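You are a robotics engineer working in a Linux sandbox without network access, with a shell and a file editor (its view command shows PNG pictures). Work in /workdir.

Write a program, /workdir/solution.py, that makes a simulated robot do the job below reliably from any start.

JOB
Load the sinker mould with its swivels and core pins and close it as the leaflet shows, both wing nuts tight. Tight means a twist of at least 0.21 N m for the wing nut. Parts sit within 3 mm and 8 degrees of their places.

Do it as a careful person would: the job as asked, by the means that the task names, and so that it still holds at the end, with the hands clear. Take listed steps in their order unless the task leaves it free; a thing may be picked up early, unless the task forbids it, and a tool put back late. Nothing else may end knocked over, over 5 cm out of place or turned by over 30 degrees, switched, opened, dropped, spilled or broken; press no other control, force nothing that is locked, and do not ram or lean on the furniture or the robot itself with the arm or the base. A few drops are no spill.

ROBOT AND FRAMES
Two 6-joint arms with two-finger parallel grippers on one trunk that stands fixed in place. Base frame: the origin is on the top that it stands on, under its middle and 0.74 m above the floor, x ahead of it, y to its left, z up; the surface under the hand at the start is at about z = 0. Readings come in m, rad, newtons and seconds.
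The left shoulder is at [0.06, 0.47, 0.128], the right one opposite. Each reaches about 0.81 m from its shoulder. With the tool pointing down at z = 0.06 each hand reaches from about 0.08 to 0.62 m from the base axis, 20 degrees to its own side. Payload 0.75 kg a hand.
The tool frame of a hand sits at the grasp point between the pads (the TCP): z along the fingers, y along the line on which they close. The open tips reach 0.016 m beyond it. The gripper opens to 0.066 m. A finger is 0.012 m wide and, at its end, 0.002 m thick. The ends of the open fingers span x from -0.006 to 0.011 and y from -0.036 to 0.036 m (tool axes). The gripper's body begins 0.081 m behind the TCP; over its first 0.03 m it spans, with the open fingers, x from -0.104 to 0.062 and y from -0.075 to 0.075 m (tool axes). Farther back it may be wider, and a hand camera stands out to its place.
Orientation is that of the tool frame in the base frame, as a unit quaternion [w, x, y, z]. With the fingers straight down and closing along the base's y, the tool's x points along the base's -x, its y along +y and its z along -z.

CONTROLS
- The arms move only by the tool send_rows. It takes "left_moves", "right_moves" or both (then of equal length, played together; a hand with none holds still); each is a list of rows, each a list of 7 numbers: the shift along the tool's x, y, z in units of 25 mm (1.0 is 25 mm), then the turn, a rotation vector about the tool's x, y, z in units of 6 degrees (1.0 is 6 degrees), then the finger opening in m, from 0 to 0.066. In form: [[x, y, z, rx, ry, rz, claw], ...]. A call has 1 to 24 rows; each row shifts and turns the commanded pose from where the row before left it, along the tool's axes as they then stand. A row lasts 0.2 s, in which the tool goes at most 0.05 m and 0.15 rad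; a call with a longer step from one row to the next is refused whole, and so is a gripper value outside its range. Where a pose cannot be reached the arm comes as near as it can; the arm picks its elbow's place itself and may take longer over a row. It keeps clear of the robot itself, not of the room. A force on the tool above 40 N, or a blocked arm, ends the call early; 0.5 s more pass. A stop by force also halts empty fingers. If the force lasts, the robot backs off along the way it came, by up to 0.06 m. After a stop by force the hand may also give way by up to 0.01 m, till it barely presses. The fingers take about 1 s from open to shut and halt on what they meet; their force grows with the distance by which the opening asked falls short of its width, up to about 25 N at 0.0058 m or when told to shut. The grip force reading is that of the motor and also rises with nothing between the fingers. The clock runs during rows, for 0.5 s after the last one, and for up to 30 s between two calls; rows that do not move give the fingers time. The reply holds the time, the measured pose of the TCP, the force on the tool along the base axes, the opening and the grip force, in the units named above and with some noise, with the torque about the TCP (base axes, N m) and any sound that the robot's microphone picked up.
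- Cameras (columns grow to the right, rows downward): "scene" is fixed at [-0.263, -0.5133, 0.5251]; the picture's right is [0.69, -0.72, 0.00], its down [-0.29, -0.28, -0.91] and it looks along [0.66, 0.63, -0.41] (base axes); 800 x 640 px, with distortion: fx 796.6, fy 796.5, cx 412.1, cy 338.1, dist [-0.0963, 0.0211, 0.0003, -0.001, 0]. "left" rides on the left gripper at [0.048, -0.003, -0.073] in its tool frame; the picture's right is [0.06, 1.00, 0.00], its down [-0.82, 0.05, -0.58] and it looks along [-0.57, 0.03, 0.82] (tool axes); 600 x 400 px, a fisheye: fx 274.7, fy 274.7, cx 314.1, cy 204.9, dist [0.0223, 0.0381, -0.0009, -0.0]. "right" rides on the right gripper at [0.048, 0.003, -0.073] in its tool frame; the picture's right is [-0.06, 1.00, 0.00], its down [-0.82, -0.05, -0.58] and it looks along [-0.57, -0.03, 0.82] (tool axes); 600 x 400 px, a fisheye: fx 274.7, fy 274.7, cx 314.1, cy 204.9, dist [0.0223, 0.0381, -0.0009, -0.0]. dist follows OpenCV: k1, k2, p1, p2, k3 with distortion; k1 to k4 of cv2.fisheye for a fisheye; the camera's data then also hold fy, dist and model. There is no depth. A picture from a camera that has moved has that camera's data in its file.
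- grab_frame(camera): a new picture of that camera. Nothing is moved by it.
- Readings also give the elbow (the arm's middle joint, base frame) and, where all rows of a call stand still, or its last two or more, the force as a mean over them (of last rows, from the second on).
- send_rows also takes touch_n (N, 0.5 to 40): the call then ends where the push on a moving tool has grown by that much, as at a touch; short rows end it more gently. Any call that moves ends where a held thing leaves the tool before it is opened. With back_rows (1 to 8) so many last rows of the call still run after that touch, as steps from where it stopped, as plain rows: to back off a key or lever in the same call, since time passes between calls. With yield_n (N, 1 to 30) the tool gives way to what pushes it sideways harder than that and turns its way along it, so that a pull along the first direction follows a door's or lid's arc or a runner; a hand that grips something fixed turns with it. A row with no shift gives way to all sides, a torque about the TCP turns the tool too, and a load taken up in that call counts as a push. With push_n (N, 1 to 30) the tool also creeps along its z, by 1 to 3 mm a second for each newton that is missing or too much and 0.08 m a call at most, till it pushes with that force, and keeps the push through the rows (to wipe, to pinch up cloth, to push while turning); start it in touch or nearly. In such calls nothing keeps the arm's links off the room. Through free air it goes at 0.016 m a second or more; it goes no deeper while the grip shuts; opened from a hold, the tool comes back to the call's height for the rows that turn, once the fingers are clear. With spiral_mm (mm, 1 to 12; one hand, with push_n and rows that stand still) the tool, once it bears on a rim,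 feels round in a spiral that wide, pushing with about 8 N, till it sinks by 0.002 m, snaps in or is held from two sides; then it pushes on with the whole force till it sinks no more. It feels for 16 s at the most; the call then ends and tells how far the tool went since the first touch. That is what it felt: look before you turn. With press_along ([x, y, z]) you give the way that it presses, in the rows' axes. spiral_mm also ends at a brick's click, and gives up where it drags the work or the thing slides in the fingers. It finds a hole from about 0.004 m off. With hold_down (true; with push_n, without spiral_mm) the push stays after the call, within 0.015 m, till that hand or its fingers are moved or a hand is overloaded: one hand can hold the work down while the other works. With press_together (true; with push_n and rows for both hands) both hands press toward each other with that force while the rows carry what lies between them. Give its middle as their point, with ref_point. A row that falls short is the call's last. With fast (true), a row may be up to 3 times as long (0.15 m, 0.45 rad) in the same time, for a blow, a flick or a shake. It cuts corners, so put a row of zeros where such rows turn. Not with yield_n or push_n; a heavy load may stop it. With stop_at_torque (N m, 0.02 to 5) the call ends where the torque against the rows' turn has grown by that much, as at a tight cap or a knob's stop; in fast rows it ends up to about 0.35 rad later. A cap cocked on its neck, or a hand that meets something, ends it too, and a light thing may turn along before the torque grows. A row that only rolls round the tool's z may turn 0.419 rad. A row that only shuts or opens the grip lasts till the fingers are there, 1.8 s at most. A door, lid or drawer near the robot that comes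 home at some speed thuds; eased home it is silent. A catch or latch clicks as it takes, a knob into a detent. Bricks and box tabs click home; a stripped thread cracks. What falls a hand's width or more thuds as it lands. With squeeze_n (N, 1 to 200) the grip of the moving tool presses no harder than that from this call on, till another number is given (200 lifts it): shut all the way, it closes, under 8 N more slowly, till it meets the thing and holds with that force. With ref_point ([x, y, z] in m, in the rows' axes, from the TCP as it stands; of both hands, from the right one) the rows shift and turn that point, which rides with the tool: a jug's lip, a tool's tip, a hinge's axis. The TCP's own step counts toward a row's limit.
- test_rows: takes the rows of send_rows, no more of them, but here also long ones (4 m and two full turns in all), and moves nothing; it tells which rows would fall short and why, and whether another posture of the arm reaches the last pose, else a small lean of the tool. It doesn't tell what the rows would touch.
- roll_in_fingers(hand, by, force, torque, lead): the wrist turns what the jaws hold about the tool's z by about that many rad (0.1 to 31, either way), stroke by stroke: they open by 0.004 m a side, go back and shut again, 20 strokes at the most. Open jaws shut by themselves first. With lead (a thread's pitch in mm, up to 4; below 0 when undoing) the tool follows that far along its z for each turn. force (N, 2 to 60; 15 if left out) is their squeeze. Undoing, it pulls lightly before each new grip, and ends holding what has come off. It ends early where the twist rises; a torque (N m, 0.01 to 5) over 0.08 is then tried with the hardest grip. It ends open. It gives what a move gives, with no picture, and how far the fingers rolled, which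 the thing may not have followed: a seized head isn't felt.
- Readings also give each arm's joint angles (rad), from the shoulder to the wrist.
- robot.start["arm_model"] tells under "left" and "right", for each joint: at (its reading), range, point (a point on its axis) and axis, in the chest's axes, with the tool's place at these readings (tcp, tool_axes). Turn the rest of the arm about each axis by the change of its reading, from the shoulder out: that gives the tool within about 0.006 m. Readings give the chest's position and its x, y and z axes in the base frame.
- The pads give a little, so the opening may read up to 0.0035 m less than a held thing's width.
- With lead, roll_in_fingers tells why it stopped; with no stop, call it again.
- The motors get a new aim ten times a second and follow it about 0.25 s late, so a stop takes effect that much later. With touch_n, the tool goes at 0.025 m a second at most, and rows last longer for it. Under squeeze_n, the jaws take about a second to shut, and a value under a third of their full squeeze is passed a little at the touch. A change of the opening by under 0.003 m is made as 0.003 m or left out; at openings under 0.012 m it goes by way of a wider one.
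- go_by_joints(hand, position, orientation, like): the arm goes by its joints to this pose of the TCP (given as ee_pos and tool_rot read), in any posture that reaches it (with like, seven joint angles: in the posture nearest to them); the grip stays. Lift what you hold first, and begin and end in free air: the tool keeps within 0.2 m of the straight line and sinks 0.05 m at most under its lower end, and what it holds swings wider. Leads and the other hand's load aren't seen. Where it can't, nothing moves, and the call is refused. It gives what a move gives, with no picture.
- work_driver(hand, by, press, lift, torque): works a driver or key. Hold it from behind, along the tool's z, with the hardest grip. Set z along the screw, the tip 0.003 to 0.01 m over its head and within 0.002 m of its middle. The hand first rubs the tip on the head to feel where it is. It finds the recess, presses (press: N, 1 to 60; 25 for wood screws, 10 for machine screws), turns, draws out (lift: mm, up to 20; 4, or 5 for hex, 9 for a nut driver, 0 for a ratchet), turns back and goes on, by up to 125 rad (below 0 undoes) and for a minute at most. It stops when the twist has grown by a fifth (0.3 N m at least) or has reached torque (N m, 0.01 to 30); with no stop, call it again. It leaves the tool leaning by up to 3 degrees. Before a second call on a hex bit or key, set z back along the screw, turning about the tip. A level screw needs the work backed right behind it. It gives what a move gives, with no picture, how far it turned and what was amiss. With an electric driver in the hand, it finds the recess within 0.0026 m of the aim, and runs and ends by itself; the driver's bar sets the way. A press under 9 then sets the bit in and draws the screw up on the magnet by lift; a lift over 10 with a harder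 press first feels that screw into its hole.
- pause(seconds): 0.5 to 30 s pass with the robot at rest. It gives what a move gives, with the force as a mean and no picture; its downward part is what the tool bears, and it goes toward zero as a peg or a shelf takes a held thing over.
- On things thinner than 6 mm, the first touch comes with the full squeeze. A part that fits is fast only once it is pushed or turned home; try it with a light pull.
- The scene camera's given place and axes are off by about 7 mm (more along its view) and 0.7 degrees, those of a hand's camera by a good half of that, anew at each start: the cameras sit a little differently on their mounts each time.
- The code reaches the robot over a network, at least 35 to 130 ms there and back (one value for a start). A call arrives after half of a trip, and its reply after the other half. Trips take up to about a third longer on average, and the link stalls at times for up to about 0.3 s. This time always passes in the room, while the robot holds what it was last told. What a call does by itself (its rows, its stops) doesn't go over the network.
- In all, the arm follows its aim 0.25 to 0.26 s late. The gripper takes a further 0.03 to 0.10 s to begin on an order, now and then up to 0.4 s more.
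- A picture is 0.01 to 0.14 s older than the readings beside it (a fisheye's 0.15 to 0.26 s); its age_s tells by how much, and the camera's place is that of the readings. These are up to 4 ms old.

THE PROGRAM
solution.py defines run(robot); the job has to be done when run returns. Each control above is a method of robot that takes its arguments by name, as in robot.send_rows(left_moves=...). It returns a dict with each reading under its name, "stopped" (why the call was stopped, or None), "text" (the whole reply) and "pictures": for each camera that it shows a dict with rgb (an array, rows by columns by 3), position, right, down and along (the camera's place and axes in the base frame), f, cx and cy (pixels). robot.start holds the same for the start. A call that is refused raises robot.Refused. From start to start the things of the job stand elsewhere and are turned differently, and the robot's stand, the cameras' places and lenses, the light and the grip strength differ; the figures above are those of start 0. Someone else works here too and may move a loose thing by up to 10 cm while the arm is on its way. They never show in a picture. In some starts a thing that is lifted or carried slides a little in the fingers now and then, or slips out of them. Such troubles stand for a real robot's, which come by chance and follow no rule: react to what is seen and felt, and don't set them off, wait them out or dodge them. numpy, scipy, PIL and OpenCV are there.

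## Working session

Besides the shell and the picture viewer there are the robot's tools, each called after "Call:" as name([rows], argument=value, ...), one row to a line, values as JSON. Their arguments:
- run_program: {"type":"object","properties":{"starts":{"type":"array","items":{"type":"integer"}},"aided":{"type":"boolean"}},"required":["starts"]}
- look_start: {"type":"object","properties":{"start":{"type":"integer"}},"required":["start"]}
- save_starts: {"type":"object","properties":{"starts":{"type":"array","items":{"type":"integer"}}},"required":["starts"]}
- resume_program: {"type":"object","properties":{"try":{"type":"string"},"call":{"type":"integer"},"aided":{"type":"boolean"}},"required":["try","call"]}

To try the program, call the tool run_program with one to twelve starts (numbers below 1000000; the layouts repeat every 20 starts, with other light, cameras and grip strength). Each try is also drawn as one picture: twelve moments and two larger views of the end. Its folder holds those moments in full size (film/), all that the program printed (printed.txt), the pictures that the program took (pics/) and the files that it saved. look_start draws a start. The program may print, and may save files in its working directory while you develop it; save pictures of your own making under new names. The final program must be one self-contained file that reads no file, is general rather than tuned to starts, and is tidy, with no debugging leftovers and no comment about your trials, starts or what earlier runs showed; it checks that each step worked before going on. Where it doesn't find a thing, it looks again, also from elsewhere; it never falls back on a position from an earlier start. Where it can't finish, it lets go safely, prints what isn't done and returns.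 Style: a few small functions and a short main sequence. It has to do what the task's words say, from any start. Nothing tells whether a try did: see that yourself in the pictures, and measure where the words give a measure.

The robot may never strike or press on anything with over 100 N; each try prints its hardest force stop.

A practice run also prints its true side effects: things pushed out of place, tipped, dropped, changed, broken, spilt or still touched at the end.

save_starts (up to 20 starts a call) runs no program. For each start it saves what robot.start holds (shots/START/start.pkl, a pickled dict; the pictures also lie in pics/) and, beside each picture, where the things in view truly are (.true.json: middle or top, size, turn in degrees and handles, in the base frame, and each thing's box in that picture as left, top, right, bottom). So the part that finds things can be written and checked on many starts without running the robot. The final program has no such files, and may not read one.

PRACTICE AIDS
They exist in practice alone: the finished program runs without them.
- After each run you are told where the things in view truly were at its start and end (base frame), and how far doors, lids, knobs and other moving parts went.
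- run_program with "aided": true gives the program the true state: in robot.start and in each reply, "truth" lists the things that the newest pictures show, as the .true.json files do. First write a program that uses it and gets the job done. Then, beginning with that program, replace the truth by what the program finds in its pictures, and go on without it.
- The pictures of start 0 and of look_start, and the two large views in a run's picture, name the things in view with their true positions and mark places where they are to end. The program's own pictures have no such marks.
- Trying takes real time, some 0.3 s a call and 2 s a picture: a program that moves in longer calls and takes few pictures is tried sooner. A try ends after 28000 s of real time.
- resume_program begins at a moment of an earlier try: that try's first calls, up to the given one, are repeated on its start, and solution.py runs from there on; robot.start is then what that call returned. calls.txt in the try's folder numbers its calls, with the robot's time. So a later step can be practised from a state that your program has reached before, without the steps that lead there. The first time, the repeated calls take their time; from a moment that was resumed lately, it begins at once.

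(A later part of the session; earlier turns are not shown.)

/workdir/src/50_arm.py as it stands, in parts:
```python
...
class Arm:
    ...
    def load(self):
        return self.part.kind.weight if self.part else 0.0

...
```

```bash
cd /workdir && cat dev/ids.py && cat src/65_sight.py && cat dev/dbg.py && cat dev/full.py
```

```text
import sys; sys.path.insert(0,'/workdir/dev')
import plantest,re
from plantest import *
g=vars(plantest); KINDS={k.name:k for k in (DOWEL,SWIVEL,PIN,UPPER,PLATE,COLLAR,NUT)}
def events(d):
    V={v['n']:v for v in runviews(g,d)}; E={}
    for l in open(d+'/log.txt'):
        m=re.match(r' *(\d+)  recog (.*?) \[(.*?)\] 2 (\d+) ([\d.]+) \[(.*?)\]',l)
        if not m: continue
        n=int(m[1]); place=np.array(m[3].split(),float)
        if n not in V or n-2 not in V or float(m[5])<0.45: continue
        mid=[np.mean([apply(V[k]['tool'],(0,0,TIP_Z+s)) for k in (n-2,n)],0) for s in (45,100)]
        if min(np.linalg.norm(place-x) for x in mid)>9: continue
        if n not in E or float(m[5])>E[n]['logged']: E[n]=dict(d=d,n=n,kind=m[2],place=place,tumbled=int(m[4])==1500,logged=float(m[5]),at=np.array(m[6].split(),float))
    return V,list(E.values())
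def setup(e,V):
    c=fake(1)
    for p,T in zip(c.parts,V[e['n']]['poses']): p.pose=T
    return c,[picture(g,V[k]) for k in (e['n']-2,e['n'])]
if __name__=='__main__':
    out=[]
    for d in sorted(glob.glob('/workdir/runs/03[5-9]_start*')+glob.glob('/workdir/runs/040_start*'))[int(sys.argv[1])::2]:
        V,E=events(d)
        for e in E:
            c,P=setup(e,V); k=KINDS[e['kind']]
            e['share'],e['T']=recognise(c,k,e['place'],P,c.ground(),TUMBLED if e['tumbled'] else k.lying)
            out.append(e)
        print(d,len(E),flush=True)
    pickle.dump(out,open(f'/tmp/ids{sys.argv[1]}.pkl','wb'))


# ------------------------------------------------------------- finding parts

SEEN = 0.4          # the share of a part's edges that shows it to be there
RECOGNISED = 0.48   # the like for a part whose place is not known
GLIMPSED = 0.27     # the like for a part that has been felt to go in


def refit(shape, T, pictures, frame, sigma, others=(), start=None):
    """Refines a pose T in pictures; sigma is its doubt along and about the axes of frame."""
    moved = frame if start is None else start @ inv(T) @ frame
    for reaches in ((4, 3), (2, 1.5, 1.5)):
        views = []
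        for picture in pictures:
            points, tangents = visible_edges(picture, [(shape, moved @ inv(frame) @ T)],
                                             list(others) + picture.fingers, picture.frame)
            views.append((picture, apply(inv(moved), points), tangents @ moved[:3, :3]))
        moved, share, _ = fit_edges(views, moved, sigma, reaches, prior=frame)
    change = twist(untwist(inv(T) @ moved @ inv(frame) @ T))
    return T @ change @ twist(np.r_[0, 0, 0, -shape.axis * (shape.axis @ untwist(change)[3:])]), share


def agreement(shape, T, pictures, others=()):
    """The share of the shape's edges that the pictures show when it is left at T."""
    return refit(shape, T, pictures, T, np.full(6, 0.01), others)[1]


def rate(shape, T, pictures, motions, others=(), blur=1.5):
    """How well the shape suits the pictures after each of several small motions from T."""
    scores, count = np.zeros(len(motions)), 0
    for picture in pictures:
        points, tangents = visible_edges(picture, [(shape, T)], list(others) + picture.fingers, picture.frame)
        some = np.random.default_rng(0).permutation(len(points))[:100]
        if len(some) > 5:
            scores += len(some) * edge_score(picture, points[some], tangents[some], motions, blur, picture.frame)
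            count += len(some)
    return scores / (count + 10)


def scan(shape, T, pictures, frame, spans, others=()):
    """The pose on a grid around T that suits the pictures best; spans are mm along and degrees about frame's axes."""
    lever = np.linalg.norm(apply(inv(frame) @ T, shape.points), axis=1).mean()
    spans, steps = np.r_[spans[:3], np.radians(spans[3:])], np.r_[1, 1, 1, np.full(3, 1 / lever)]
    grid = np.stack(np.meshgrid(*[np.arange(-n, n + 1) for n in spans // steps]), -1).reshape(-1, 6) * steps
    motions = frame @ twists(grid) @ inv(frame)
    scores = rate(shape, T, pictures, motions, others) * (1 - 0.05 * np.linalg.norm(grid / (spans + 1e-9), axis=1))
    return motions[scores.argmax()] @ T


def settle(kind, T, terrain):
    """T, made exact if the part seems to rest on a level surface in one of its usual ways."""
    outline = apply(T, kind.shape.skin)
    ground = terrain.height(outline).max()
    rest = max(products(kind.rests, kind.alike), key=lambda rest: rest[2, :3] @ T[2, :3])
    up = T[:3, :3] @ rest[2, :3]
    settled = pose((*T[:2, 3], ground + rest[2, 3]), twist(np.r_[0, 0, 0, np.cross(up, Z)])[:3, :3] @ T[:3, :3])
    feet = apply(settled, kind.shape.skin[apply(rest, kind.shape.skin)[:, 2] < 1])
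    is_near = abs(outline[:, 2].min() - ground) < 3 and angle(up, Z) < 12
    return settled if is_near and np.all(terrain.height(feet) > ground - 1) else T


def expectation(cell, part):
    """Poses to look for a part round, how far to scan from them, its doubt after that, and the share that shows it."""
    kind, T = part.kind, part.pose
    if kind.entry < 4 or np.hypot(*(T - part.goal)[:2, 3]) > 4:
        spans = (4, 4, 0, 0, 0, 0 if abs(kind.shape.axis @ T[2, :3]) > 0.9 else 8)
        return [settle(kind, T, cell.ground(part))], spans, (2, 2, 0.6, 1.5, 1.5, 5), SEEN
    if kind is NUT:
        return [part.goal @ turn(Z, a) for a in range(0, 180, 30)], (0, 0, 7, 0, 0, 15), (0.6, 0.6, 1.5, 3, 3, 8), SEEN
    heights = np.arange(3, np.clip(T[2, 3] - part.goal[2, 3], 0, kind.entry) + 4, 8)
    return [shift(z=z) @ part.goal for z in heights], (0, 0, 4, 0, 0, 0), (0.4, 0.4, 1.5, 1, 1, 1), GLIMPSED


def find_part(cell, part, pictures):
    """Refines the pose of a part that lies about where it is thought to; gives the share of edges to spare."""
    shape, others, fits = part.kind.shape, cell.things(part), []
    guesses, spans, sigma, needed = expectation(cell, part)
    for T in guesses:
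        T = scan(shape, T, pictures, pose(T[:3, 3]), spans, others)
        fits.append(refit(shape, T, pictures, pose(T[:3, 3]), sigma, others))
    part.pose, share = max(fits, key=lambda fit: fit[1])
    return share - needed


def see_held(arm, pictures, slid=False):
    """Where the part sits in the fingers, and the share of edges that agree, if it has slid or if it has not."""
    shape = arm.part.kind.shape
    if slid:
        start = scan(shape, arm.held, pictures, pose(PAD), (0, 0, 9, 0, 20, 0))
        return refit(shape, arm.held, pictures, pose(PAD), (1.5, 0.4, 4, 1.5, 10, 1.5), start=start)
    ray = unit((PAD - arm.gauge.mount[:3, 3]) * (1, 0, 1))
    return refit(shape, arm.held, pictures, pose(PAD, np.c_[np.cross(Y, ray), Y, ray]), (1.5, 0.4, 0.15, 2, 4, 2))


def has_slid(arm, pictures):
    """Whether the pictures show the held part clearly better elsewhere in the fingers than where it was."""
    known = len(arm.views) > len(pictures)
    share = agreement(arm.part.kind.shape, arm.held, pictures) if known else see_held(arm, pictures)[1]
    return share < 0.7 and see_held(arm, pictures, True)[1] > max(share + 0.15, 0.5)


def oddness(cell, picture):
    """For each pixel, how much the edges round it run all ways without a known thing to explain them."""
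    gx, gy = (g / picture.light[..., None] for g in picture.gradient(1.2))
    things = cell.things()
    weight = (picture.clear & ~picture.cover(things[3:] + cell.obstacles, 2)) / (0.002 + (gx ** 2 + gy ** 2).sum(2))
    weight *= 1 - 0.5 * picture.cover(things[1:3], 2)
    xx, xy, yy = (cv2.GaussianBlur((a * b).sum(2) * weight, (0, 0), 6) for a, b in ((gx, gx), (gx, gy), (gy, gy)))
    return (xx + yy) / 2 - np.hypot((xx - yy) / 2, xy)


def oddities(cell, pictures, terrain):
    """The places where the pictures show something unknown, the plainest first."""
    spots, places = [], []
    for picture in pictures:
        odd = oddness(cell, picture)
        for row, column in zip(*np.nonzero((odd >= cv2.dilate(odd, np.ones((19, 19)))) & (odd > 0.08))):
            ray = picture.camera[:3, 3] + np.arange(40, 400)[:, None] * picture.rays([column, row])
            met = ray[ray[:, 2] < terrain.height(ray) + 6]
            if len(met) and np.all(np.abs(met[0, :2]) < (280, 560)):
                spots.append((odd[row, column], met[0]))
    for _, place in sorted(spots, key=lambda spot: -spot[0]):
        if all(np.linalg.norm(place - other) > 14 for other in places):
            places.append(place)
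    return places


def unexplained(cell, picture):
    """A copy of the picture in which the edges of known things count for nothing."""
    rest = copy(picture)
    rest.frame = picture.frame.copy()
    for pixel in picture.project(visible_edges(picture, cell.things(), picture.fingers, picture.frame)[0]):
        cv2.circle(rest.frame, pixel.round().astype(int).tolist(), 2, 0, -1)
    return rest


def home_in(cell, kind, guesses, pictures):
    """The best share of edges and pose that the rough guesses lead to; a heavy part is taken to lie about level."""
    tilt, things = 1 if kind.weight else 6, cell.things()
    for _ in range(3):
        guesses = [refit(kind.shape, T, pictures, pose(apply(T, kind.landmark)), (3, 3, 1.5, tilt, tilt, 10), things)[0]
                   for T in guesses]
    pictures = [unexplained(cell, picture) for picture in pictures]
    return max(((agreement(kind.shape, T, pictures, things), T) for T in guesses), key=lambda fit: fit[0])


def recognise(cell, kind, place, pictures, terrain, attitudes):
    """The share of edges and the pose with which a part of this kind near place suits the pictures best."""
    shape, outline, guesses = kind.shape, kind.shape.skin, []
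    offsets = np.array([(x, y, 0) for x in np.arange(-12, 13, 2.0) for y in np.arange(-12, 13, 2.0)])
    for T in attitudes:
        T = pose(place - apply(T, kind.landmark)) @ T
        points = apply(T, outline) + offsets[:, None]
        drops = (points[..., 2] - terrain.height(points, worn=True)).min(1)
        motions = twists(np.c_[offsets - np.outer(drops, Z), 0 * offsets])
        scores = rate(shape, T, pictures, motions, blur=2.0)
        guesses.append((scores.max(), motions[scores.argmax()] @ T))
    best = sorted(guesses, key=lambda guess: -guess[0])[:2 + int(np.sqrt(len(guesses)))]
    _, T = home_in(cell, kind, [T for _, T in best], pictures)
    return home_in(cell, kind, [T @ shift(y=y) for y in (0, *kind.repeats)], pictures)
import resource,pickle,time,os,sys,traceback
np.set_printoptions(precision=2,suppress=True,linewidth=200)
_LIMIT=[1500]; _LOG=open('log.txt','w'); _N=[0]; _DRAW=[True]; _IMS={}; _T0=time.time()
def LOG(*a):
    print('%4d'%_N[0],*a,file=_LOG,flush=True)
def P6(T):
    v=untwist(T); return '[%.2f %.2f %.2f | %.1f %.1f %.1f]'%(*v[:3],*np.degrees(v[3:]))
class Counted:
    def __init__(s,r): s.r=r; s.start=r.start; s.Refused=r.Refused
    def __getattr__(s,n):
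        def f(**k):
            _N[0]+=1
            if _N[0]>_LIMIT[0]: raise SystemError('call limit')
            out=getattr(s.r,n)(**k)
            if out.get('stopped'): LOG('STOPPED',n,out['stopped'][:300].replace('\n',' '))
            t=out.get('text','')
            if 'sound' in t or 'hear' in t: LOG('SOUND',[l for l in t.split('\n') if 'sound' in l or 'hear' in l])
            if 'truth' in out: s.truth=out['truth']
            return out
        return f
def _wrap(owner,name,after):
    f=getattr(owner,name) if not isinstance(owner,dict) else owner[name]
    def g(*a,**k):
        r=f(*a,**k); after(r,*a,**k); return r
    if isinstance(owner,dict): owner[name]=g
    else: setattr(owner,name,g)
def _draw(pic,things,others,color):
    key=pic.n=pic.number
    if key not in _IMS:
        _IMS[key]=cv2.resize((255*(pic.rgb[...,::-1]/255.)**0.8).astype(np.uint8),None,fx=2,fy=2,interpolation=cv2.INTER_CUBIC)
        while len(_IMS)>4: _IMS.pop(next(iter(_IMS)))
    im=_IMS[key]
    P,_=visible_edges(pic,things,others,pic.frame)
    if len(P):
        for u in (pic.project(P)+0.5)*2-0.5: cv2.circle(im,(int(u[0]*16),int(u[1]*16)),10,color,-1,cv2.LINE_AA,4)
    cv2.imwrite('o%04d.jpg'%pic.n,im,[1,88])
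def _look(pic,cell,arm,*a,**k):
    LOG('look',arm.side,'%.2f'%pic.share,'tip',apply(arm.tool,PAD).round(1),'corr',apply(arm.tool,PAD)-_BEFORE[0],'open %.1f'%arm.opening)
    _draw(pic,cell.things(),pic.fingers+([(arm.part.kind.shape,arm.tool@arm.held)] if arm.part else []),(0,255,0))
    pickle.dump(dict(camera=pic.camera,tool=arm.tool,opening=arm.opening,side=arm.side,mount=arm.gauge.mount,reading=arm.reading,held=arm.held if arm.part else None,
        part=cell.parts.index(arm.part) if arm.part else None,poses=[p.pose for p in cell.parts]),open('v%04d.pkl'%_N[0],'wb'))
_wrap(Cell,'look',_look)
_BEFORE=[0]
_wrap(Arm,'picture',lambda r,arm:(_BEFORE.__setitem__(0,apply(arm.tool,PAD)),setattr(r,'number',_N[0])))
def _refit(r,shape,T,pictures,frame,*a,**k):
    if not _DRAW[0]: return
    LOG('  refit','%.2f'%r[1],'d',P6(inv(frame)@r[0]@inv(T)@frame),'at',r[0][:3,3],'tilt %.1f %.1f'%(angle(r[0][:3,2],Z),90-angle(r[0][:3,0],Z)))
    _draw(pictures[-1],[(shape,r[0])],pictures[-1].fingers,(255,0,255))
_wrap(globals(),'refit',_refit)
_ag=agreement
def agreement(*a):
    d=_DRAW[0]; _DRAW[0]=False; r=_ag(*a); _DRAW[0]=d; LOG('  agree %.2f'%r); return r
_hs=has_slid
def has_slid(arm,pictures):
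    _DRAW[0]=False; r=_hs(arm,pictures); _DRAW[0]=True
    if r: LOG('SLID?',len(pictures))
    return r
_wrap(globals(),'scan',lambda r,shape,T,pictures,frame,*a,**k:_DRAW[0] and difference(r,T)>(0.1,0.1) and LOG('  scan',P6(inv(frame)@r@inv(T)@frame)))
def _miss(tag):
    def f(r,arm,tool,*a,**k):
        p=a[0] if tag=='sink' else PAD; LOG('   ',tag,'z %.1f'%apply(tool,p)[2],'miss',apply(arm.tool,p)-apply(tool,p),'rot',np.degrees(untwist(arm.tool@inv(tool))[3:]).round(1),'push %.1f'%arm.push,r if r is not None else '')
    return f
_wrap(Arm,'glide',_miss('glide')); _wrap(Arm,'sink',_miss('sink'))
_wrap(Arm,'grip',lambda r,arm,*a,**k:LOG('    grip',a,'-> %.1f'%arm.opening,'force',arm.reply[arm.side+'_grasp_force']))
_wrap(Cell,'get_bearings',lambda r,c,arm:LOG('bearings',arm.side,P6(arm.gauge.stand@inv(arm.shoulder)),P6(inv(MOUNTS[arm.side])@arm.gauge.mount)))
_wrap(Route,'first_grasp',lambda r,route,*a:LOG('=== plan',route.kind.name,r[0].side,'w %.0f'%r[3],'tilt %.0f'%angle((r[1]@r[2])[:3,2],-Z),'q',r[0].joints_for(r[1]@r[2]).round(1)))
_wrap(Route,'destination',lambda r,route,arm,*a:LOG('  = dest',r[0][:3,3],r[2],'part tilt %.0f'%angle(r[0][:3,2],Z),'tilt %.0f'%angle((r[0]@inv(arm.held))[:3,2],-Z),'q',arm.joints_for(r[0]@inv(arm.held)).round(1)))
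_wrap(globals(),'lower',lambda r,cell,arm,goal,entry:LOG('  PECK',arm.part.kind.name,'entry',entry,'%.1f%s'%(-arm.miss(goal@inv(arm.held),foot(arm,goal))[2],'' if r else '!')))
_wrap(Arm,'wiggle',lambda r,arm,p:LOG('WIGGLE'))
_wrap(globals(),'has_entered',lambda r,cell,arm,goal:LOG('entered' if r else 'TILTED'))
_wrap(globals(),'stroke',lambda r,arm,*a:LOG('  TIGHT' if r else '  stroke','q %.2f twist %.2f idle %.2f'%(arm.reading[5],arm.twist,idle),'open %.1f'%arm.opening,apply(arm.tool,HUB)))
_wrap(Arm,'roll',lambda r,arm,*a,**k:LOG('    creep q %.2f %.2f'%(arm.reading[5],arm.twist),'aim %.2f open %.1f'%(arm.aim[5],arm.opening),apply(arm.tool,HUB)))
_wrap(globals(),'stance',lambda r,cell,part:LOG('=== plan screw',r[0].side,'tilt %.0f'%angle(r[1][:3,2],-Z),'q',r[0].joints_for(r[1]).round(1)))
_wrap(globals(),'fit',lambda r,cell,part:save_state(cell,cell.parts.index(part)))
_wrap(globals(),'search',lambda r,cell,*a:save_state(cell,'found'))
_wrap(globals(),'is_seated',lambda r,part:np.linalg.norm(part.pose[:3,3]-part.goal[:3,3])<30 and LOG('SEATED' if r else 'NOTSEATED',part.kind.name,part.pose[:3,3]-part.goal[:3,3],'%.1f deg'%part.kind.mismatch(part.pose,part.goal)[1]))
_rec=recognise
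def recognise(cell,kind,place,pictures,terrain,att):
    _DRAW[0]=False; r=_rec(cell,kind,place,pictures,terrain,att); _DRAW[0]=True
    LOG(' recog',kind.name,place.round(),len(pictures),len(att),'%.2f'%r[0],r[1][:3,3].round(1),'tilt %.0f'%angle(r[1][:3,2],Z))
    if r[0]>0.5 and pictures: _draw(pictures[-1],[(kind.shape,r[1])],pictures[-1].fingers,(255,0,255))
    return r
_TROUBLES=[3]
def _tinit(s,*a):
    Exception.__init__(s,*a); LOG('TROUBLE',*a); _TROUBLES[0]-=1
    if _TROUBLES[0]<0: raise SystemError('trouble limit')
Trouble.__init__=_tinit
def save_state(cell,tag=''):
    def arm(a): return dict(gauge=a.gauge.__dict__,aim=a.aim,asked=a.asked,held=a.held,span=a.span,part=cell.parts.index(a.part) if a.part else None,reading=a.reading,opening=a.opening,shoulder=a.shoulder,side=a.side)
    pickle.dump(dict(arms=[arm(a) for a in cell.arms],active=cell.arms.index(cell.active),parts=[(p.pose,p.fitted,p.last_seen) for p in cell.parts]),open('s%04d.pkl'%_N[0],'wb')); LOG('STATE',tag)
def load_state(robot,f):
    d=pickle.load(open(f,'rb')); _N[0]=int(f[-8:-4]); old=robot.start
    robot.start=pickle.load(open('/workdir/shots/1/start.pkl','rb')); cell=Cell(robot); robot.start=old
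    for p,(T,ok,l) in zip(cell.parts,d['parts']): p.pose,p.fitted,p.last_seen=T,ok,l
    for a,s in zip(cell.arms,d['arms']):
        a.gauge.__dict__.update(s.pop('gauge')); a.__dict__.update(s); a.reply=old; a.part=None if s['part'] is None else cell.parts[s['part']]
    cell.active=cell.arms[d['active']]; return cell
def guarded(f):
    def run(robot):
        try: f(Counted(robot))
        except Exception:
            LOG(traceback.format_exc()); print(traceback.format_exc()[-300:])
        print('calls',_N[0],'time %d'%(time.time()-_T0),'cpu %d'%time.process_time(),'MB %d'%(resource.getrusage(0).ru_maxrss/1024))
    return run
_LIMIT[0]=2200; _TROUBLES[0]=10
run=guarded(run)
```

```bash
cd /workdir && python3 - <<'E'
import pickle
E=pickle.load(open('/tmp/E.pkl','rb')); print(len(E), E[0].keys())
E
(time timeout 560 python3 dev/ids.py 0 >/tmp/i0.txt 2>&1) 2>&1 | grep real & (timeout 560 python3 dev/ids.py 1 >/tmp/i1.txt 2>&1); wait; tail -3 /tmp/i0.txt /tmp/i1.txt; ls -la /tmp/ids?.pkl
```

```text
229 dict_keys(['d', 'n', 'kind', 'place', 'tumbled', 'logged', 'at', 'share', 'T', 'nov', 'each'])
real	9m20.020s
-rw-r--r-- 1 agent agent 41577 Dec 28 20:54 /tmp/ids0.pkl
-rw-r--r-- 1 agent agent 36565 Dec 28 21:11 /tmp/ids1.pkl
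tail: option used in invalid context -- 3
```

```bash
cd /workdir && cat /tmp/i0.txt /tmp/i1.txt; python3 - <<'E'
import pickle,numpy as np
np.set_printoptions(precision=1,suppress=True)
E=pickle.load(open('/tmp/E.pkl','rb'))
N=pickle.load(open('/tmp/ids1.pkl','rb'))
key={(e['d'],e['n']):i for i,e in enumerate(E)}
rows=[]
for e in N:
    i=key.get((e['d'],e['n']))
    rows.append((i,e))
for i,e in sorted(rows,key=lambda r:r[0] if r[0] is not None else -1):
    print(i,e['kind'][:6],'T' if e['tumbled'] else '-', '%.2f %.2f'%(e['logged'],e['share']), end=' | ')
E
```

```text
/workdir/runs/035_start42 4
/workdir/runs/035_start48 9
/workdir/runs/036_start66 5
/workdir/runs/036_start68 4
/workdir/runs/036_start72 4
/workdir/runs/036_start78 0
/workdir/runs/037_start83 4
/workdir/runs/037_start85 4
/workdir/runs/037_start92 3
/workdir/runs/038_start100 4
/workdir/runs/038_start104 8
/workdir/runs/038_start113 4
/workdir/runs/039_start120 7
/workdir/runs/039_start127 8
/workdir/runs/039_start133 16
/workdir/runs/040_start140 5
/workdir/runs/040_start147 5
/workdir/runs/035_start46 8
/workdir/runs/035_start58 2
/workdir/runs/036_start67 4
/workdir/runs/036_start70 6
/workdir/runs/036_start74 3
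/workdir/runs/036_start79 4
/workdir/runs/037_start84 4
/workdir/runs/037_start89 8
/workdir/runs/037_start98 2
/workdir/runs/038_start101 7
/workdir/runs/038_start105 6
/workdir/runs/038_start117 6
/workdir/runs/039_start123 15
/workdir/runs/039_start130 9
/workdir/runs/039_start137 10
/workdir/runs/040_start146 5
/workdir/runs/040_start148 4
/workdir/runs/040_start153 4
0 collar - 0.45 0.44 | 1 collar - 0.47 0.25 | 5 collar - 0.47 0.46 | 6 collar - 0.45 0.20 | 7 collar T 0.53 0.46 | 8 collar - 0.52 0.45 | 10 collar T 0.47 0.29 | 12 collar - 0.46 0.40 | 15 collar - 0.53 0.52 | 24 collar - 0.68 0.70 | 28 collar - 0.73 0.74 | 29 collar - 0.71 0.68 | 30 collar - 0.79 0.79 | 31 collar - 0.80 0.80 | 32 collar - 0.77 0.78 | 33 collar - 0.79 0.76 | 35 collar - 0.86 0.86 | 37 collar - 0.82 0.80 | 41 collar - 0.86 0.88 | 44 collar - 0.86 0.87 | 45 collar - 0.87 0.85 | 47 collar - 0.87 0.87 | 50 collar - 0.86 0.83 | 51 collar - 0.87 0.85 | 52 collar - 0.86 0.87 | 53 collar - 0.90 0.90 | 56 collar - 0.88 0.88 | 58 collar - 0.87 0.86 | 64 collar - 0.90 0.90 | 66 collar - 0.90 0.89 | 73 collar - 0.93 0.90 | 75 collar - 0.92 0.92 | 76 collar - 0.92 0.92 | 77 collar - 0.92 0.92 | 79 collar - 0.91 0.94 | 80 collar - 0.94 0.96 | 82 collar - 0.94 0.94 | 84 collar - 0.96 0.96 | 87 collar - 0.96 0.96 | 88 collar - 0.96 0.96 | 91 core p - 0.55 0.52 | 92 core p - 0.58 0.56 | 95 core p - 0.70 0.65 | 98 core p - 0.72 0.70 | 100 core p - 0.81 0.83 | 101 core p - 0.82 0.82 | 102 dowel - 0.45 0.27 | 108 dowel T 0.50 0.53 | 111 dowel T 0.57 0.34 | 112 dowel T 0.62 0.24 | 114 dowel - 0.63 0.68 | 115 dowel - 0.65 0.63 | 119 sprue  - 0.69 0.59 | 122 sprue  - 0.60 0.82 | 125 swivel - 0.59 0.56 | 127 swivel - 0.71 0.69 | 128 swivel - 0.73 0.71 | 129 swivel - 0.73 0.93 | 131 swivel - 0.84 0.84 | 132 upper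  - 0.61 0.91 | 133 upper  - 0.93 0.93 | 134 upper  - 0.93 0.91 | 135 upper  - 0.94 0.94 | 137 wing n - 0.78 0.77 | 142 wing n T 0.47 0.41 | 143 wing n T 0.45 0.42 | 147 wing n - 0.47 0.21 | 149 wing n - 0.81 0.60 | 153 wing n - 0.67 0.64 | 155 wing n - 0.67 0.65 | 156 wing n - 0.67 0.66 | 157 wing n T 0.64 0.71 | 158 wing n - 0.68 0.69 | 160 wing n - 0.70 0.65 | 162 wing n - 0.69 0.70 | 164 wing n - 0.68 0.72 | 165 wing n - 0.71 0.72 | 166 wing n - 0.70 0.71 | 168 wing n T 0.73 0.70 | 169 wing n - 0.72 0.68 | 172 wing n - 0.72 0.72 | 175 wing n - 0.71 0.71 | 176 wing n - 0.72 0.70 | 178 wing n - 0.74 0.73 | 179 wing n - 0.73 0.72 | 183 wing n - 0.74 0.75 | 184 wing n - 0.74 0.75 | 188 wing n - 0.74 0.69 | 194 wing n - 0.78 0.77 | 196 wing n - 0.77 0.76 | 198 wing n - 0.76 0.77 | 199 wing n - 0.79 0.79 | 201 wing n - 0.77 0.78 | 202 wing n - 0.79 0.77 | 204 wing n - 0.79 0.80 | 206 wing n - 0.81 0.79 | 207 wing n - 0.79 0.79 | 208 wing n - 0.83 0.79 | 209 wing n - 0.71 0.81 | 210 wing n - 0.80 0.81 | 214 wing n - 0.83 0.83 | 217 wing n - 0.85 0.85 | 219 wing n - 0.85 0.86 | 220 wing n - 0.84 0.84 | 222 wing n - 0.86 0.84 | 225 wing n - 0.88 0.85 | 227 wing n - 0.79 0.36 | 
```

```bash
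cd /workdir && python3 - <<'E'
import pickle,numpy as np
np.set_printoptions(precision=1,suppress=True)
E=pickle.load(open('/tmp/E.pkl','rb'))
N=pickle.load(open('/tmp/ids1.pkl','rb'))
key={(e['d'],e['n']):e for e in N}
for i in (227,15,108,149):
    e=E[i]; n=key[(e['d'],e['n'])]
    print(i,e['d'],e['n'],e['place'],e['at'],e['share'],e['nov'],n['T'][:3,3],n['share'])
    v=pickle.load(open(e['d']+'/v%04d.pkl'%e['n'],'rb'))
    print([None if p is None else p[:3,3] for p in v['poses'][8:]])
E
```

```text
227 /workdir/runs/036_start70 63 [ -32. -286.   24.] [ -18.5 -301.3   26. ] 0.9056112158094408 [np.float64(0.3631118915782224), 0.0] [ -19.3 -301.1   27.9] 0.363111891578225
[array([  2., 255.,  26.]), array([  95., -255.,   26.]), array([ 129.1, -139.1,   22.4]), array([135.2,   1.1,  22.4]), None, array([ -19. , -301.2,   27.2])]
15 /workdir/runs/039_start123 95 [ -48. -549.    6.] [ -56.7 -547.3    7.7] 0.5284980576256642 [np.float64(0.547413323921358), np.float64(0.547413323921358)] [ -56.7 -547.2    7.6] 0.5226987767896556
[array([  2., 255.,  26.]), array([  95., -255.,   26.]), None, array([120.9,  76.1,  22.5]), array([  47.8, -291.9,   27.8]), array([ -34.8, -360.6,   27.5])]
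108 /workdir/runs/039_start130 385 [ 53. 135.  24.] [ 49.5 149.3  22.7] 0.5194502537587999 [np.float64(0.5568505150770271), np.float64(0.5860117646151957)] [ 49.6 149.3  22.3] 0.5347202219358591
[array([  2., 255.,  26.]), array([  95., -255.,   26.]), array([ 129. , -139.2,   22.5]), array([135.2,   1.1,  22.1]), array([ -84.6, -431.1,    6.8]), array([ -19. , -301.3,   27.1])]
149 /workdir/runs/040_start148 59 [ 146. -369.   24.] [ 133.  -358.3   28.6] 0.6195930085469354 [np.float64(0.6106466239644599), np.float64(0.6106466239644599)] [ 132.6 -358.9   27.1] 0.5989763734004253
[array([  2., 255.,  26.]), array([  95., -255.,   26.]), array([  27.9, -140.1,   22. ]), array([   2.8, -199.5,   22.2]), None, None]
```

```bash
cd /workdir && cp -r src /tmp/src_bak4
```

```text
(no output)
```

Call:
run_program(starts=[173,160,158,165,157,170])

```text
start 173: the program ran to its end; ended at 1479 s after 1061 calls; force stops 0; side effects: md nut1 is still touched; picture: runs/041_start173/film.png
truly, at the start (base frame, m): locating dowel middle [0.445, 0.24, 0.035], turned -90.0 degrees; locating dowel middle [0.445, 0.2, 0.035], turned -90.0 degrees; barrel swivel middle [0.275, 0.165, 0.03], turned -90.0 degrees; barrel swivel middle [0.275, 0.12, 0.03], turned -90.0 degrees; barrel swivel middle [0.275, 0.075, 0.03], turned -90.0 degrees; core pin middle [0.289, -0.255, 0.031], turned -90.0 degrees; core pin middle [0.289, -0.3, 0.031], turned -90.0 degrees; core pin middle [0.289, -0.345, 0.031], turned -90.0 degrees; upper mould half middle [0.37, 0.165, 0.047], turned -90.0 degrees; sprue plate middle [0.455, -0.345, 0.03], turned -90.0 degrees; spacer collar middle [0.469, -0.208, 0.023], turned -155.0 degrees; spacer collar middle [0.382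, -0.24, 0.023], turned -78.0 degrees; wing nut middle [0.36, -0.406, 0.023], turned -4.0 degrees; wing nut middle [0.312, -0.397, 0.023], turned 101.0 degrees; mould project board middle [0.36, -0.09, 0.017], turned -90.0 degrees; lower mould half middle [0.393, -0.09, 0.049], turned -90.0 degrees
truly, at the end (base frame, m): locating dowel middle [0.426, 0.009, 0.038], turned -56.0 degrees; locating dowel middle [0.427, -0.187, 0.038], turned -148.0 degrees; barrel swivel middle [0.372, -0.02, 0.037], turned 90.0 degrees; barrel swivel middle [0.372, -0.048, 0.037], turned -90.0 degrees; barrel swivel middle [0.372, -0.076, 0.037], turned -90.0 degrees; core pin middle [0.395, -0.104, 0.036], turned -90.0 degrees; core pin middle [0.397, -0.132, 0.036], turned -90.0 degrees; core pin middle [0.397, -0.16, 0.036], turned -90.0 degrees; upper mould half middle [0.409, -0.089, 0.059], turned -90.0 degrees; sprue plate middle [0.401, -0.09, 0.056], turned 90.0 degrees; spacer collar middle [0.402, -0.188, 0.065], turned -152.0 degrees; spacer collar middle [0.402, 0.008, 0.065], turned -180.0 degrees; wing nut middle [0.401, 0.008, 0.083], turned -133.0 degrees; wing nut middle [0.312, -0.397, 0.023], turned 101.0 degrees; lower mould half middle [0.393, -0.09, 0.049], turned -90.0 degrees; mould project board middle [0.36, -0.09, 0.017], turned -90.0 degrees
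e '  stroke','q %.2f twist %.2f idle %.2f'%(arm.reading[5],arm.twist,idle),'open %.1f'%arm.opening,apply(arm.tool,HUB)))
                                                                                                                                        ^^^^
NameError: name 'idle' is not defined

calls 1061 time 2492 cpu 149 MB 347

start 160: the program ran to its end; ended at 1039 s after 764 calls; force stops 0; side effects: md collar1 is still touched; md nut2 is still touched; picture: runs/041_start160/film.png
truly, at the start (base frame, m): locating dowel middle [0.445, 0.44, 0.035], turned -90.0 degrees; locating dowel middle [0.445, 0.4, 0.035], turned -90.0 degrees; barrel swivel middle [0.275, 0.365, 0.03], turned -90.0 degrees; barrel swivel middle [0.275, 0.32, 0.03], turned -90.0 degrees; barrel swivel middle [0.275, 0.275, 0.03], turned -90.0 degrees; core pin middle [0.289, -0.055, 0.031], turned -90.0 degrees; core pin middle [0.289, -0.1, 0.031], turned -90.0 degrees; core pin middle [0.289, -0.145, 0.031], turned -90.0 degrees; upper mould half middle [0.37, 0.365, 0.047], turned -90.0 degrees; sprue plate middle [0.455, -0.145, 0.03], turned -90.0 degrees; spacer collar middle [0.416, -0.062, 0.023], turned 28.0 degrees; spacer collar middle [0.468, 0.18, 0.023], turned -33.0 degrees; wing nut middle [0.4, -0.227, 0.023], turned -109.0 degrees; wing nut middle [0.351, -0.23, 0.023], turned 161.0 degrees; lower mould half middle [0.393, 0.11, 0.049], turned -90.0 degrees; mould project board middle [0.36, 0.11, 0.017], turned -90.0 degrees
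truly, at the end (base frame, m): locating dowel middle [0.428, 0.208, 0.038], turned -105.0 degrees; locating dowel middle [0.427, 0.012, 0.038], turned -77.0 degrees; barrel swivel middle [0.373, 0.18, 0.037], turned 89.0 degrees; barrel swivel middle [0.373, 0.153, 0.037], turned 90.0 degrees; barrel swivel middle [0.373, 0.124, 0.037], turned -91.0 degrees; core pin middle [0.397, 0.096, 0.036], turned -90.0 degrees; core pin middle [0.396, 0.068, 0.036], turned -90.0 degrees; core pin middle [0.396, 0.04, 0.036], turned -90.0 degrees; upper mould half middle [0.41, 0.11, 0.059], turned -90.0 degrees; sprue plate middle [0.402, 0.111, 0.056], turned -90.0 degrees; spacer collar middle [0.403, 0.208, 0.065], turned 93.0 degrees; spacer collar middle [0.402, 0.012, 0.065], turned -51.0 degrees; wing nut middle [0.4, -0.227, 0.023], turned -109.0 degrees; wing nut middle [0.403, 0.208, 0.083], turned -102.0 degrees; lower mould half middle [0.393, 0.11, 0.049], turned -90.0 degrees; mould project board middle [0.36, 0.11, 0.017], turned -90.0 degrees
e '  stroke','q %.2f twist %.2f idle %.2f'%(arm.reading[5],arm.twist,idle),'open %.1f'%arm.opening,apply(arm.tool,HUB)))
                                                                                                                                        ^^^^
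NameError: name 'idle' is not defined

calls 764 time 1790 cpu 139 MB 339

start 158: the program ran to its end; ended at 1060 s after 762 calls; force stops 0; side effects: md nut1 is still touched; picture: runs/041_start158/film.png
truly, at the start (base frame, m): locating dowel middle [0.445, 0.44, 0.035], turned -90.0 degrees; locating dowel middle [0.445, 0.4, 0.035], turned -90.0 degrees; barrel swivel middle [0.275, 0.365, 0.03], turned -90.0 degrees; barrel swivel middle [0.275, 0.32, 0.03], turned -90.0 degrees; barrel swivel middle [0.275, 0.275, 0.03], turned -90.0 degrees; core pin middle [0.289, -0.055, 0.031], turned -90.0 degrees; core pin middle [0.289, -0.1, 0.031], turned -90.0 degrees; core pin middle [0.289, -0.145, 0.031], turned -90.0 degrees; upper mould half middle [0.37, 0.365, 0.047], turned -90.0 degrees; sprue plate middle [0.455, -0.145, 0.03], turned -90.0 degrees; spacer collar middle [0.316, 0.098, 0.023], turned 50.0 degrees; spacer collar middle [0.469, 0.01, 0.023], turned -101.0 degrees; wing nut middle [0.55, -0.174, 0.009], turned 80.0 degrees; wing nut middle [0.344, -0.213, 0.023], turned 111.0 degrees; lower mould half middle [0.393, 0.11, 0.049], turned -90.0 degrees; mould project board middle [0.36, 0.11, 0.017], turned -90.0 degrees
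truly, at the end (base frame, m): locating dowel middle [0.427, 0.208, 0.038], turned -123.0 degrees; locating dowel middle [0.426, 0.012, 0.038], turned -77.0 degrees; barrel swivel middle [0.371, 0.181, 0.037], turned 90.0 degrees; barrel swivel middle [0.371, 0.153, 0.037], turned -90.0 degrees; barrel swivel middle [0.371, 0.125, 0.037], turned -90.0 degrees; core pin middle [0.396, 0.097, 0.036], turned -90.0 degrees; core pin middle [0.396, 0.068, 0.036], turned -90.0 degrees; core pin middle [0.396, 0.041, 0.036], turned -90.0 degrees; upper mould half middle [0.409, 0.11, 0.059], turned -90.0 degrees; sprue plate middle [0.401, 0.111, 0.056], turned 90.0 degrees; spacer collar middle [0.402, 0.209, 0.065], turned 67.0 degrees; spacer collar middle [0.401, 0.013, 0.065], turned -168.0 degrees; wing nut middle [0.402, 0.209, 0.083], turned 76.0 degrees; wing nut middle [0.344, -0.213, 0.023], turned 111.0 degrees; lower mould half middle [0.393, 0.111, 0.049], turned -90.0 degrees; mould project board middle [0.36, 0.11, 0.017], turned -90.0 degrees
e '  stroke','q %.2f twist %.2f idle %.2f'%(arm.reading[5],arm.twist,idle),'open %.1f'%arm.opening,apply(arm.tool,HUB)))
                                                                                                                                        ^^^^
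NameError: name 'idle' is not defined

calls 762 time 1819 cpu 138 MB 341

start 165: the program ran to its end; ended at 1155 s after 807 calls; force stops 0; side effects: md nut1 is still touched; picture: runs/041_start165/film.png
truly, at the start (base frame, m): locating dowel middle [0.445, 0.39, 0.035], turned -90.0 degrees; locating dowel middle [0.445, 0.35, 0.035], turned -90.0 degrees; barrel swivel middle [0.275, 0.315, 0.03], turned -90.0 degrees; barrel swivel middle [0.275, 0.27, 0.03], turned -90.0 degrees; barrel swivel middle [0.275, 0.225, 0.03], turned -90.0 degrees; core pin middle [0.289, -0.105, 0.031], turned -90.0 degrees; core pin middle [0.289, -0.15, 0.031], turned -90.0 degrees; core pin middle [0.289, -0.195, 0.031], turned -90.0 degrees; upper mould half middle [0.37, 0.315, 0.047], turned -90.0 degrees; sprue plate middle [0.455, -0.195, 0.03], turned -90.0 degrees; spacer collar middle [0.31, 0.044, 0.023], turned -162.0 degrees; spacer collar middle [0.486, 0.045, 0.023], turned -134.0 degrees; wing nut middle [0.359, -0.22, 0.023], turned 142.0 degrees; wing nut middle [0.385, -0.275, 0.027], turned -90.0 degrees; lower mould half middle [0.393, 0.06, 0.049], turned -90.0 degrees; mould project board middle [0.36, 0.06, 0.017], turned -90.0 degrees
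truly, at the end (base frame, m): locating dowel middle [0.426, 0.159, 0.038], turned -77.0 degrees; locating dowel middle [0.427, -0.037, 0.038], turned 147.0 degrees; barrel swivel middle [0.372, 0.13, 0.037], turned 90.0 degrees; barrel swivel middle [0.372, 0.102, 0.037], turned -90.0 degrees; barrel swivel middle [0.371, 0.073, 0.037], turned -89.0 degrees; core pin middle [0.396, 0.046, 0.036], turned -90.0 degrees; core pin middle [0.396, 0.018, 0.036], turned -90.0 degrees; core pin middle [0.396, -0.01, 0.036], turned -89.0 degrees; upper mould half middle [0.41, 0.061, 0.059], turned -90.0 degrees; sprue plate middle [0.401, 0.06, 0.056], turned -90.0 degrees; spacer collar middle [0.402, 0.158, 0.065], turned -148.0 degrees; spacer collar middle [0.402, -0.038, 0.065], turned 41.0 degrees; wing nut middle [0.401, 0.158, 0.083], turned -107.0 degrees; wing nut middle [0.385, -0.275, 0.027], turned -90.0 degrees; lower mould half middle [0.393, 0.06, 0.049], turned -90.0 degrees; mould project board middle [0.36, 0.06, 0.017], turned -90.0 degrees
e '  stroke','q %.2f twist %.2f idle %.2f'%(arm.reading[5],arm.twist,idle),'open %.1f'%arm.opening,apply(arm.tool,HUB)))
                                                                                                                                        ^^^^
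NameError: name 'idle' is not defined

calls 807 time 2120 cpu 140 MB 331

start 157: the program ran to its end; ended at 1184 s after 849 calls; force stops 0; side effects: md collar2 is still touched; md nut2 is still touched; picture: runs/041_start157/film.png
truly, at the start (base frame, m): locating dowel middle [0.445, 0.29, 0.035], turned -90.0 degrees; locating dowel middle [0.445, 0.25, 0.035], turned -90.0 degrees; barrel swivel middle [0.275, 0.215, 0.03], turned -90.0 degrees; barrel swivel middle [0.275, 0.17, 0.03], turned -90.0 degrees; barrel swivel middle [0.275, 0.125, 0.03], turned -90.0 degrees; core pin middle [0.289, -0.205, 0.031], turned -90.0 degrees; core pin middle [0.289, -0.25, 0.031], turned -90.0 degrees; core pin middle [0.289, -0.295, 0.031], turned -90.0 degrees; upper mould half middle [0.37, 0.215, 0.047], turned -90.0 degrees; sprue plate middle [0.455, -0.295, 0.03], turned -90.0 degrees; spacer collar middle [0.498, -0.145, 0.023], turned 7.0 degrees; spacer collar middle [0.406, -0.216, 0.023], turned -43.0 degrees; wing nut middle [0.33, -0.383, 0.023], turned 53.0 degrees; wing nut middle [0.397, -0.33, 0.023], turned 108.0 degrees; lower mould half middle [0.393, -0.04, 0.049], turned -90.0 degrees; mould project board middle [0.36, -0.04, 0.017], turned -90.0 degrees
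truly, at the end (base frame, m): locating dowel middle [0.426, 0.057, 0.038], turned -58.0 degrees; locating dowel middle [0.427, -0.138, 0.038], turned 166.0 degrees; barrel swivel middle [0.371, 0.03, 0.037], turned 90.0 degrees; barrel swivel middle [0.371, 0.002, 0.037], turned 90.0 degrees; barrel swivel middle [0.371, -0.027, 0.037], turned 90.0 degrees; core pin middle [0.395, -0.054, 0.036], turned -90.0 degrees; core pin middle [0.396, -0.082, 0.036], turned -90.0 degrees; core pin middle [0.396, -0.11, 0.036], turned -90.0 degrees; upper mould half middle [0.41, -0.041, 0.059], turned -90.0 degrees; sprue plate middle [0.401, -0.04, 0.056], turned 90.0 degrees; spacer collar middle [0.402, -0.139, 0.065], turned -82.0 degrees; spacer collar middle [0.402, 0.058, 0.065], turned 3.0 degrees; wing nut middle [0.33, -0.383, 0.023], turned 53.0 degrees; wing nut middle [0.402, 0.058, 0.083], turned -119.0 degrees; lower mould half middle [0.393, -0.04, 0.049], turned -90.0 degrees; mould project board middle [0.36, -0.04, 0.017], turned -90.0 degrees
e '  stroke','q %.2f twist %.2f idle %.2f'%(arm.reading[5],arm.twist,idle),'open %.1f'%arm.opening,apply(arm.tool,HUB)))
                                                                                                                                        ^^^^
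NameError: name 'idle' is not defined

calls 849 time 2083 cpu 140 MB 358

start 170: the program ran to its end; ended at 1249 s after 912 calls; force stops 0; side effects: md collar2 is still touched; md nut2 is still touched; picture: runs/041_start170/film.png
truly, at the start (base frame, m): locating dowel middle [0.445, 0.34, 0.035], turned -90.0 degrees; locating dowel middle [0.445, 0.3, 0.035], turned -90.0 degrees; barrel swivel middle [0.275, 0.265, 0.03], turned -90.0 degrees; barrel swivel middle [0.275, 0.22, 0.03], turned -90.0 degrees; barrel swivel middle [0.275, 0.175, 0.03], turned -90.0 degrees; core pin middle [0.289, -0.155, 0.031], turned -90.0 degrees; core pin middle [0.289, -0.2, 0.031], turned -90.0 degrees; core pin middle [0.289, -0.245, 0.031], turned -90.0 degrees; upper mould half middle [0.37, 0.265, 0.047], turned -90.0 degrees; sprue plate middle [0.455, -0.245, 0.03], turned -90.0 degrees; spacer collar middle [0.495, 0.011, 0.023], turned 146.0 degrees; spacer collar middle [0.489, -0.129, 0.023], turned 90.0 degrees; wing nut middle [0.334, -0.29, 0.023], turned -99.0 degrees; wing nut middle [0.268, -0.422, 0.006], turned -78.0 degrees; lower mould half middle [0.393, 0.01, 0.049], turned -90.0 degrees; mould project board middle [0.36, 0.01, 0.017], turned -90.0 degrees
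truly, at the end (base frame, m): locating dowel middle [0.427, 0.108, 0.038], turned -77.0 degrees; locating dowel middle [0.427, -0.088, 0.038], turned -179.0 degrees; barrel swivel middle [0.371, 0.08, 0.037], turned 90.0 degrees; barrel swivel middle [0.372, 0.052, 0.037], turned -90.0 degrees; barrel swivel middle [0.373, 0.023, 0.037], turned 90.0 degrees; core pin middle [0.396, -0.004, 0.036], turned -90.0 degrees; core pin middle [0.396, -0.032, 0.036], turned -89.0 degrees; core pin middle [0.397, -0.06, 0.036], turned -90.0 degrees; upper mould half middle [0.41, 0.01, 0.059], turned -90.0 degrees; sprue plate middle [0.402, 0.011, 0.056], turned -90.0 degrees; spacer collar middle [0.402, -0.088, 0.065], turned 57.0 degrees; spacer collar middle [0.402, 0.107, 0.065], turned 110.0 degrees; wing nut middle [0.334, -0.29, 0.023], turned -99.0 degrees; wing nut middle [0.402, 0.108, 0.083], turned -109.0 degrees; lower mould half middle [0.393, 0.01, 0.049], turned -90.0 degrees; mould project board middle [0.36, 0.01, 0.017], turned -90.0 degrees
e '  stroke','q %.2f twist %.2f idle %.2f'%(arm.reading[5],arm.twist,idle),'open %.1f'%arm.opening,apply(arm.tool,HUB)))
                                                                                                                                        ^^^^
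NameError: name 'idle' is not defined

calls 912 time 2327 cpu 153 MB 351
```

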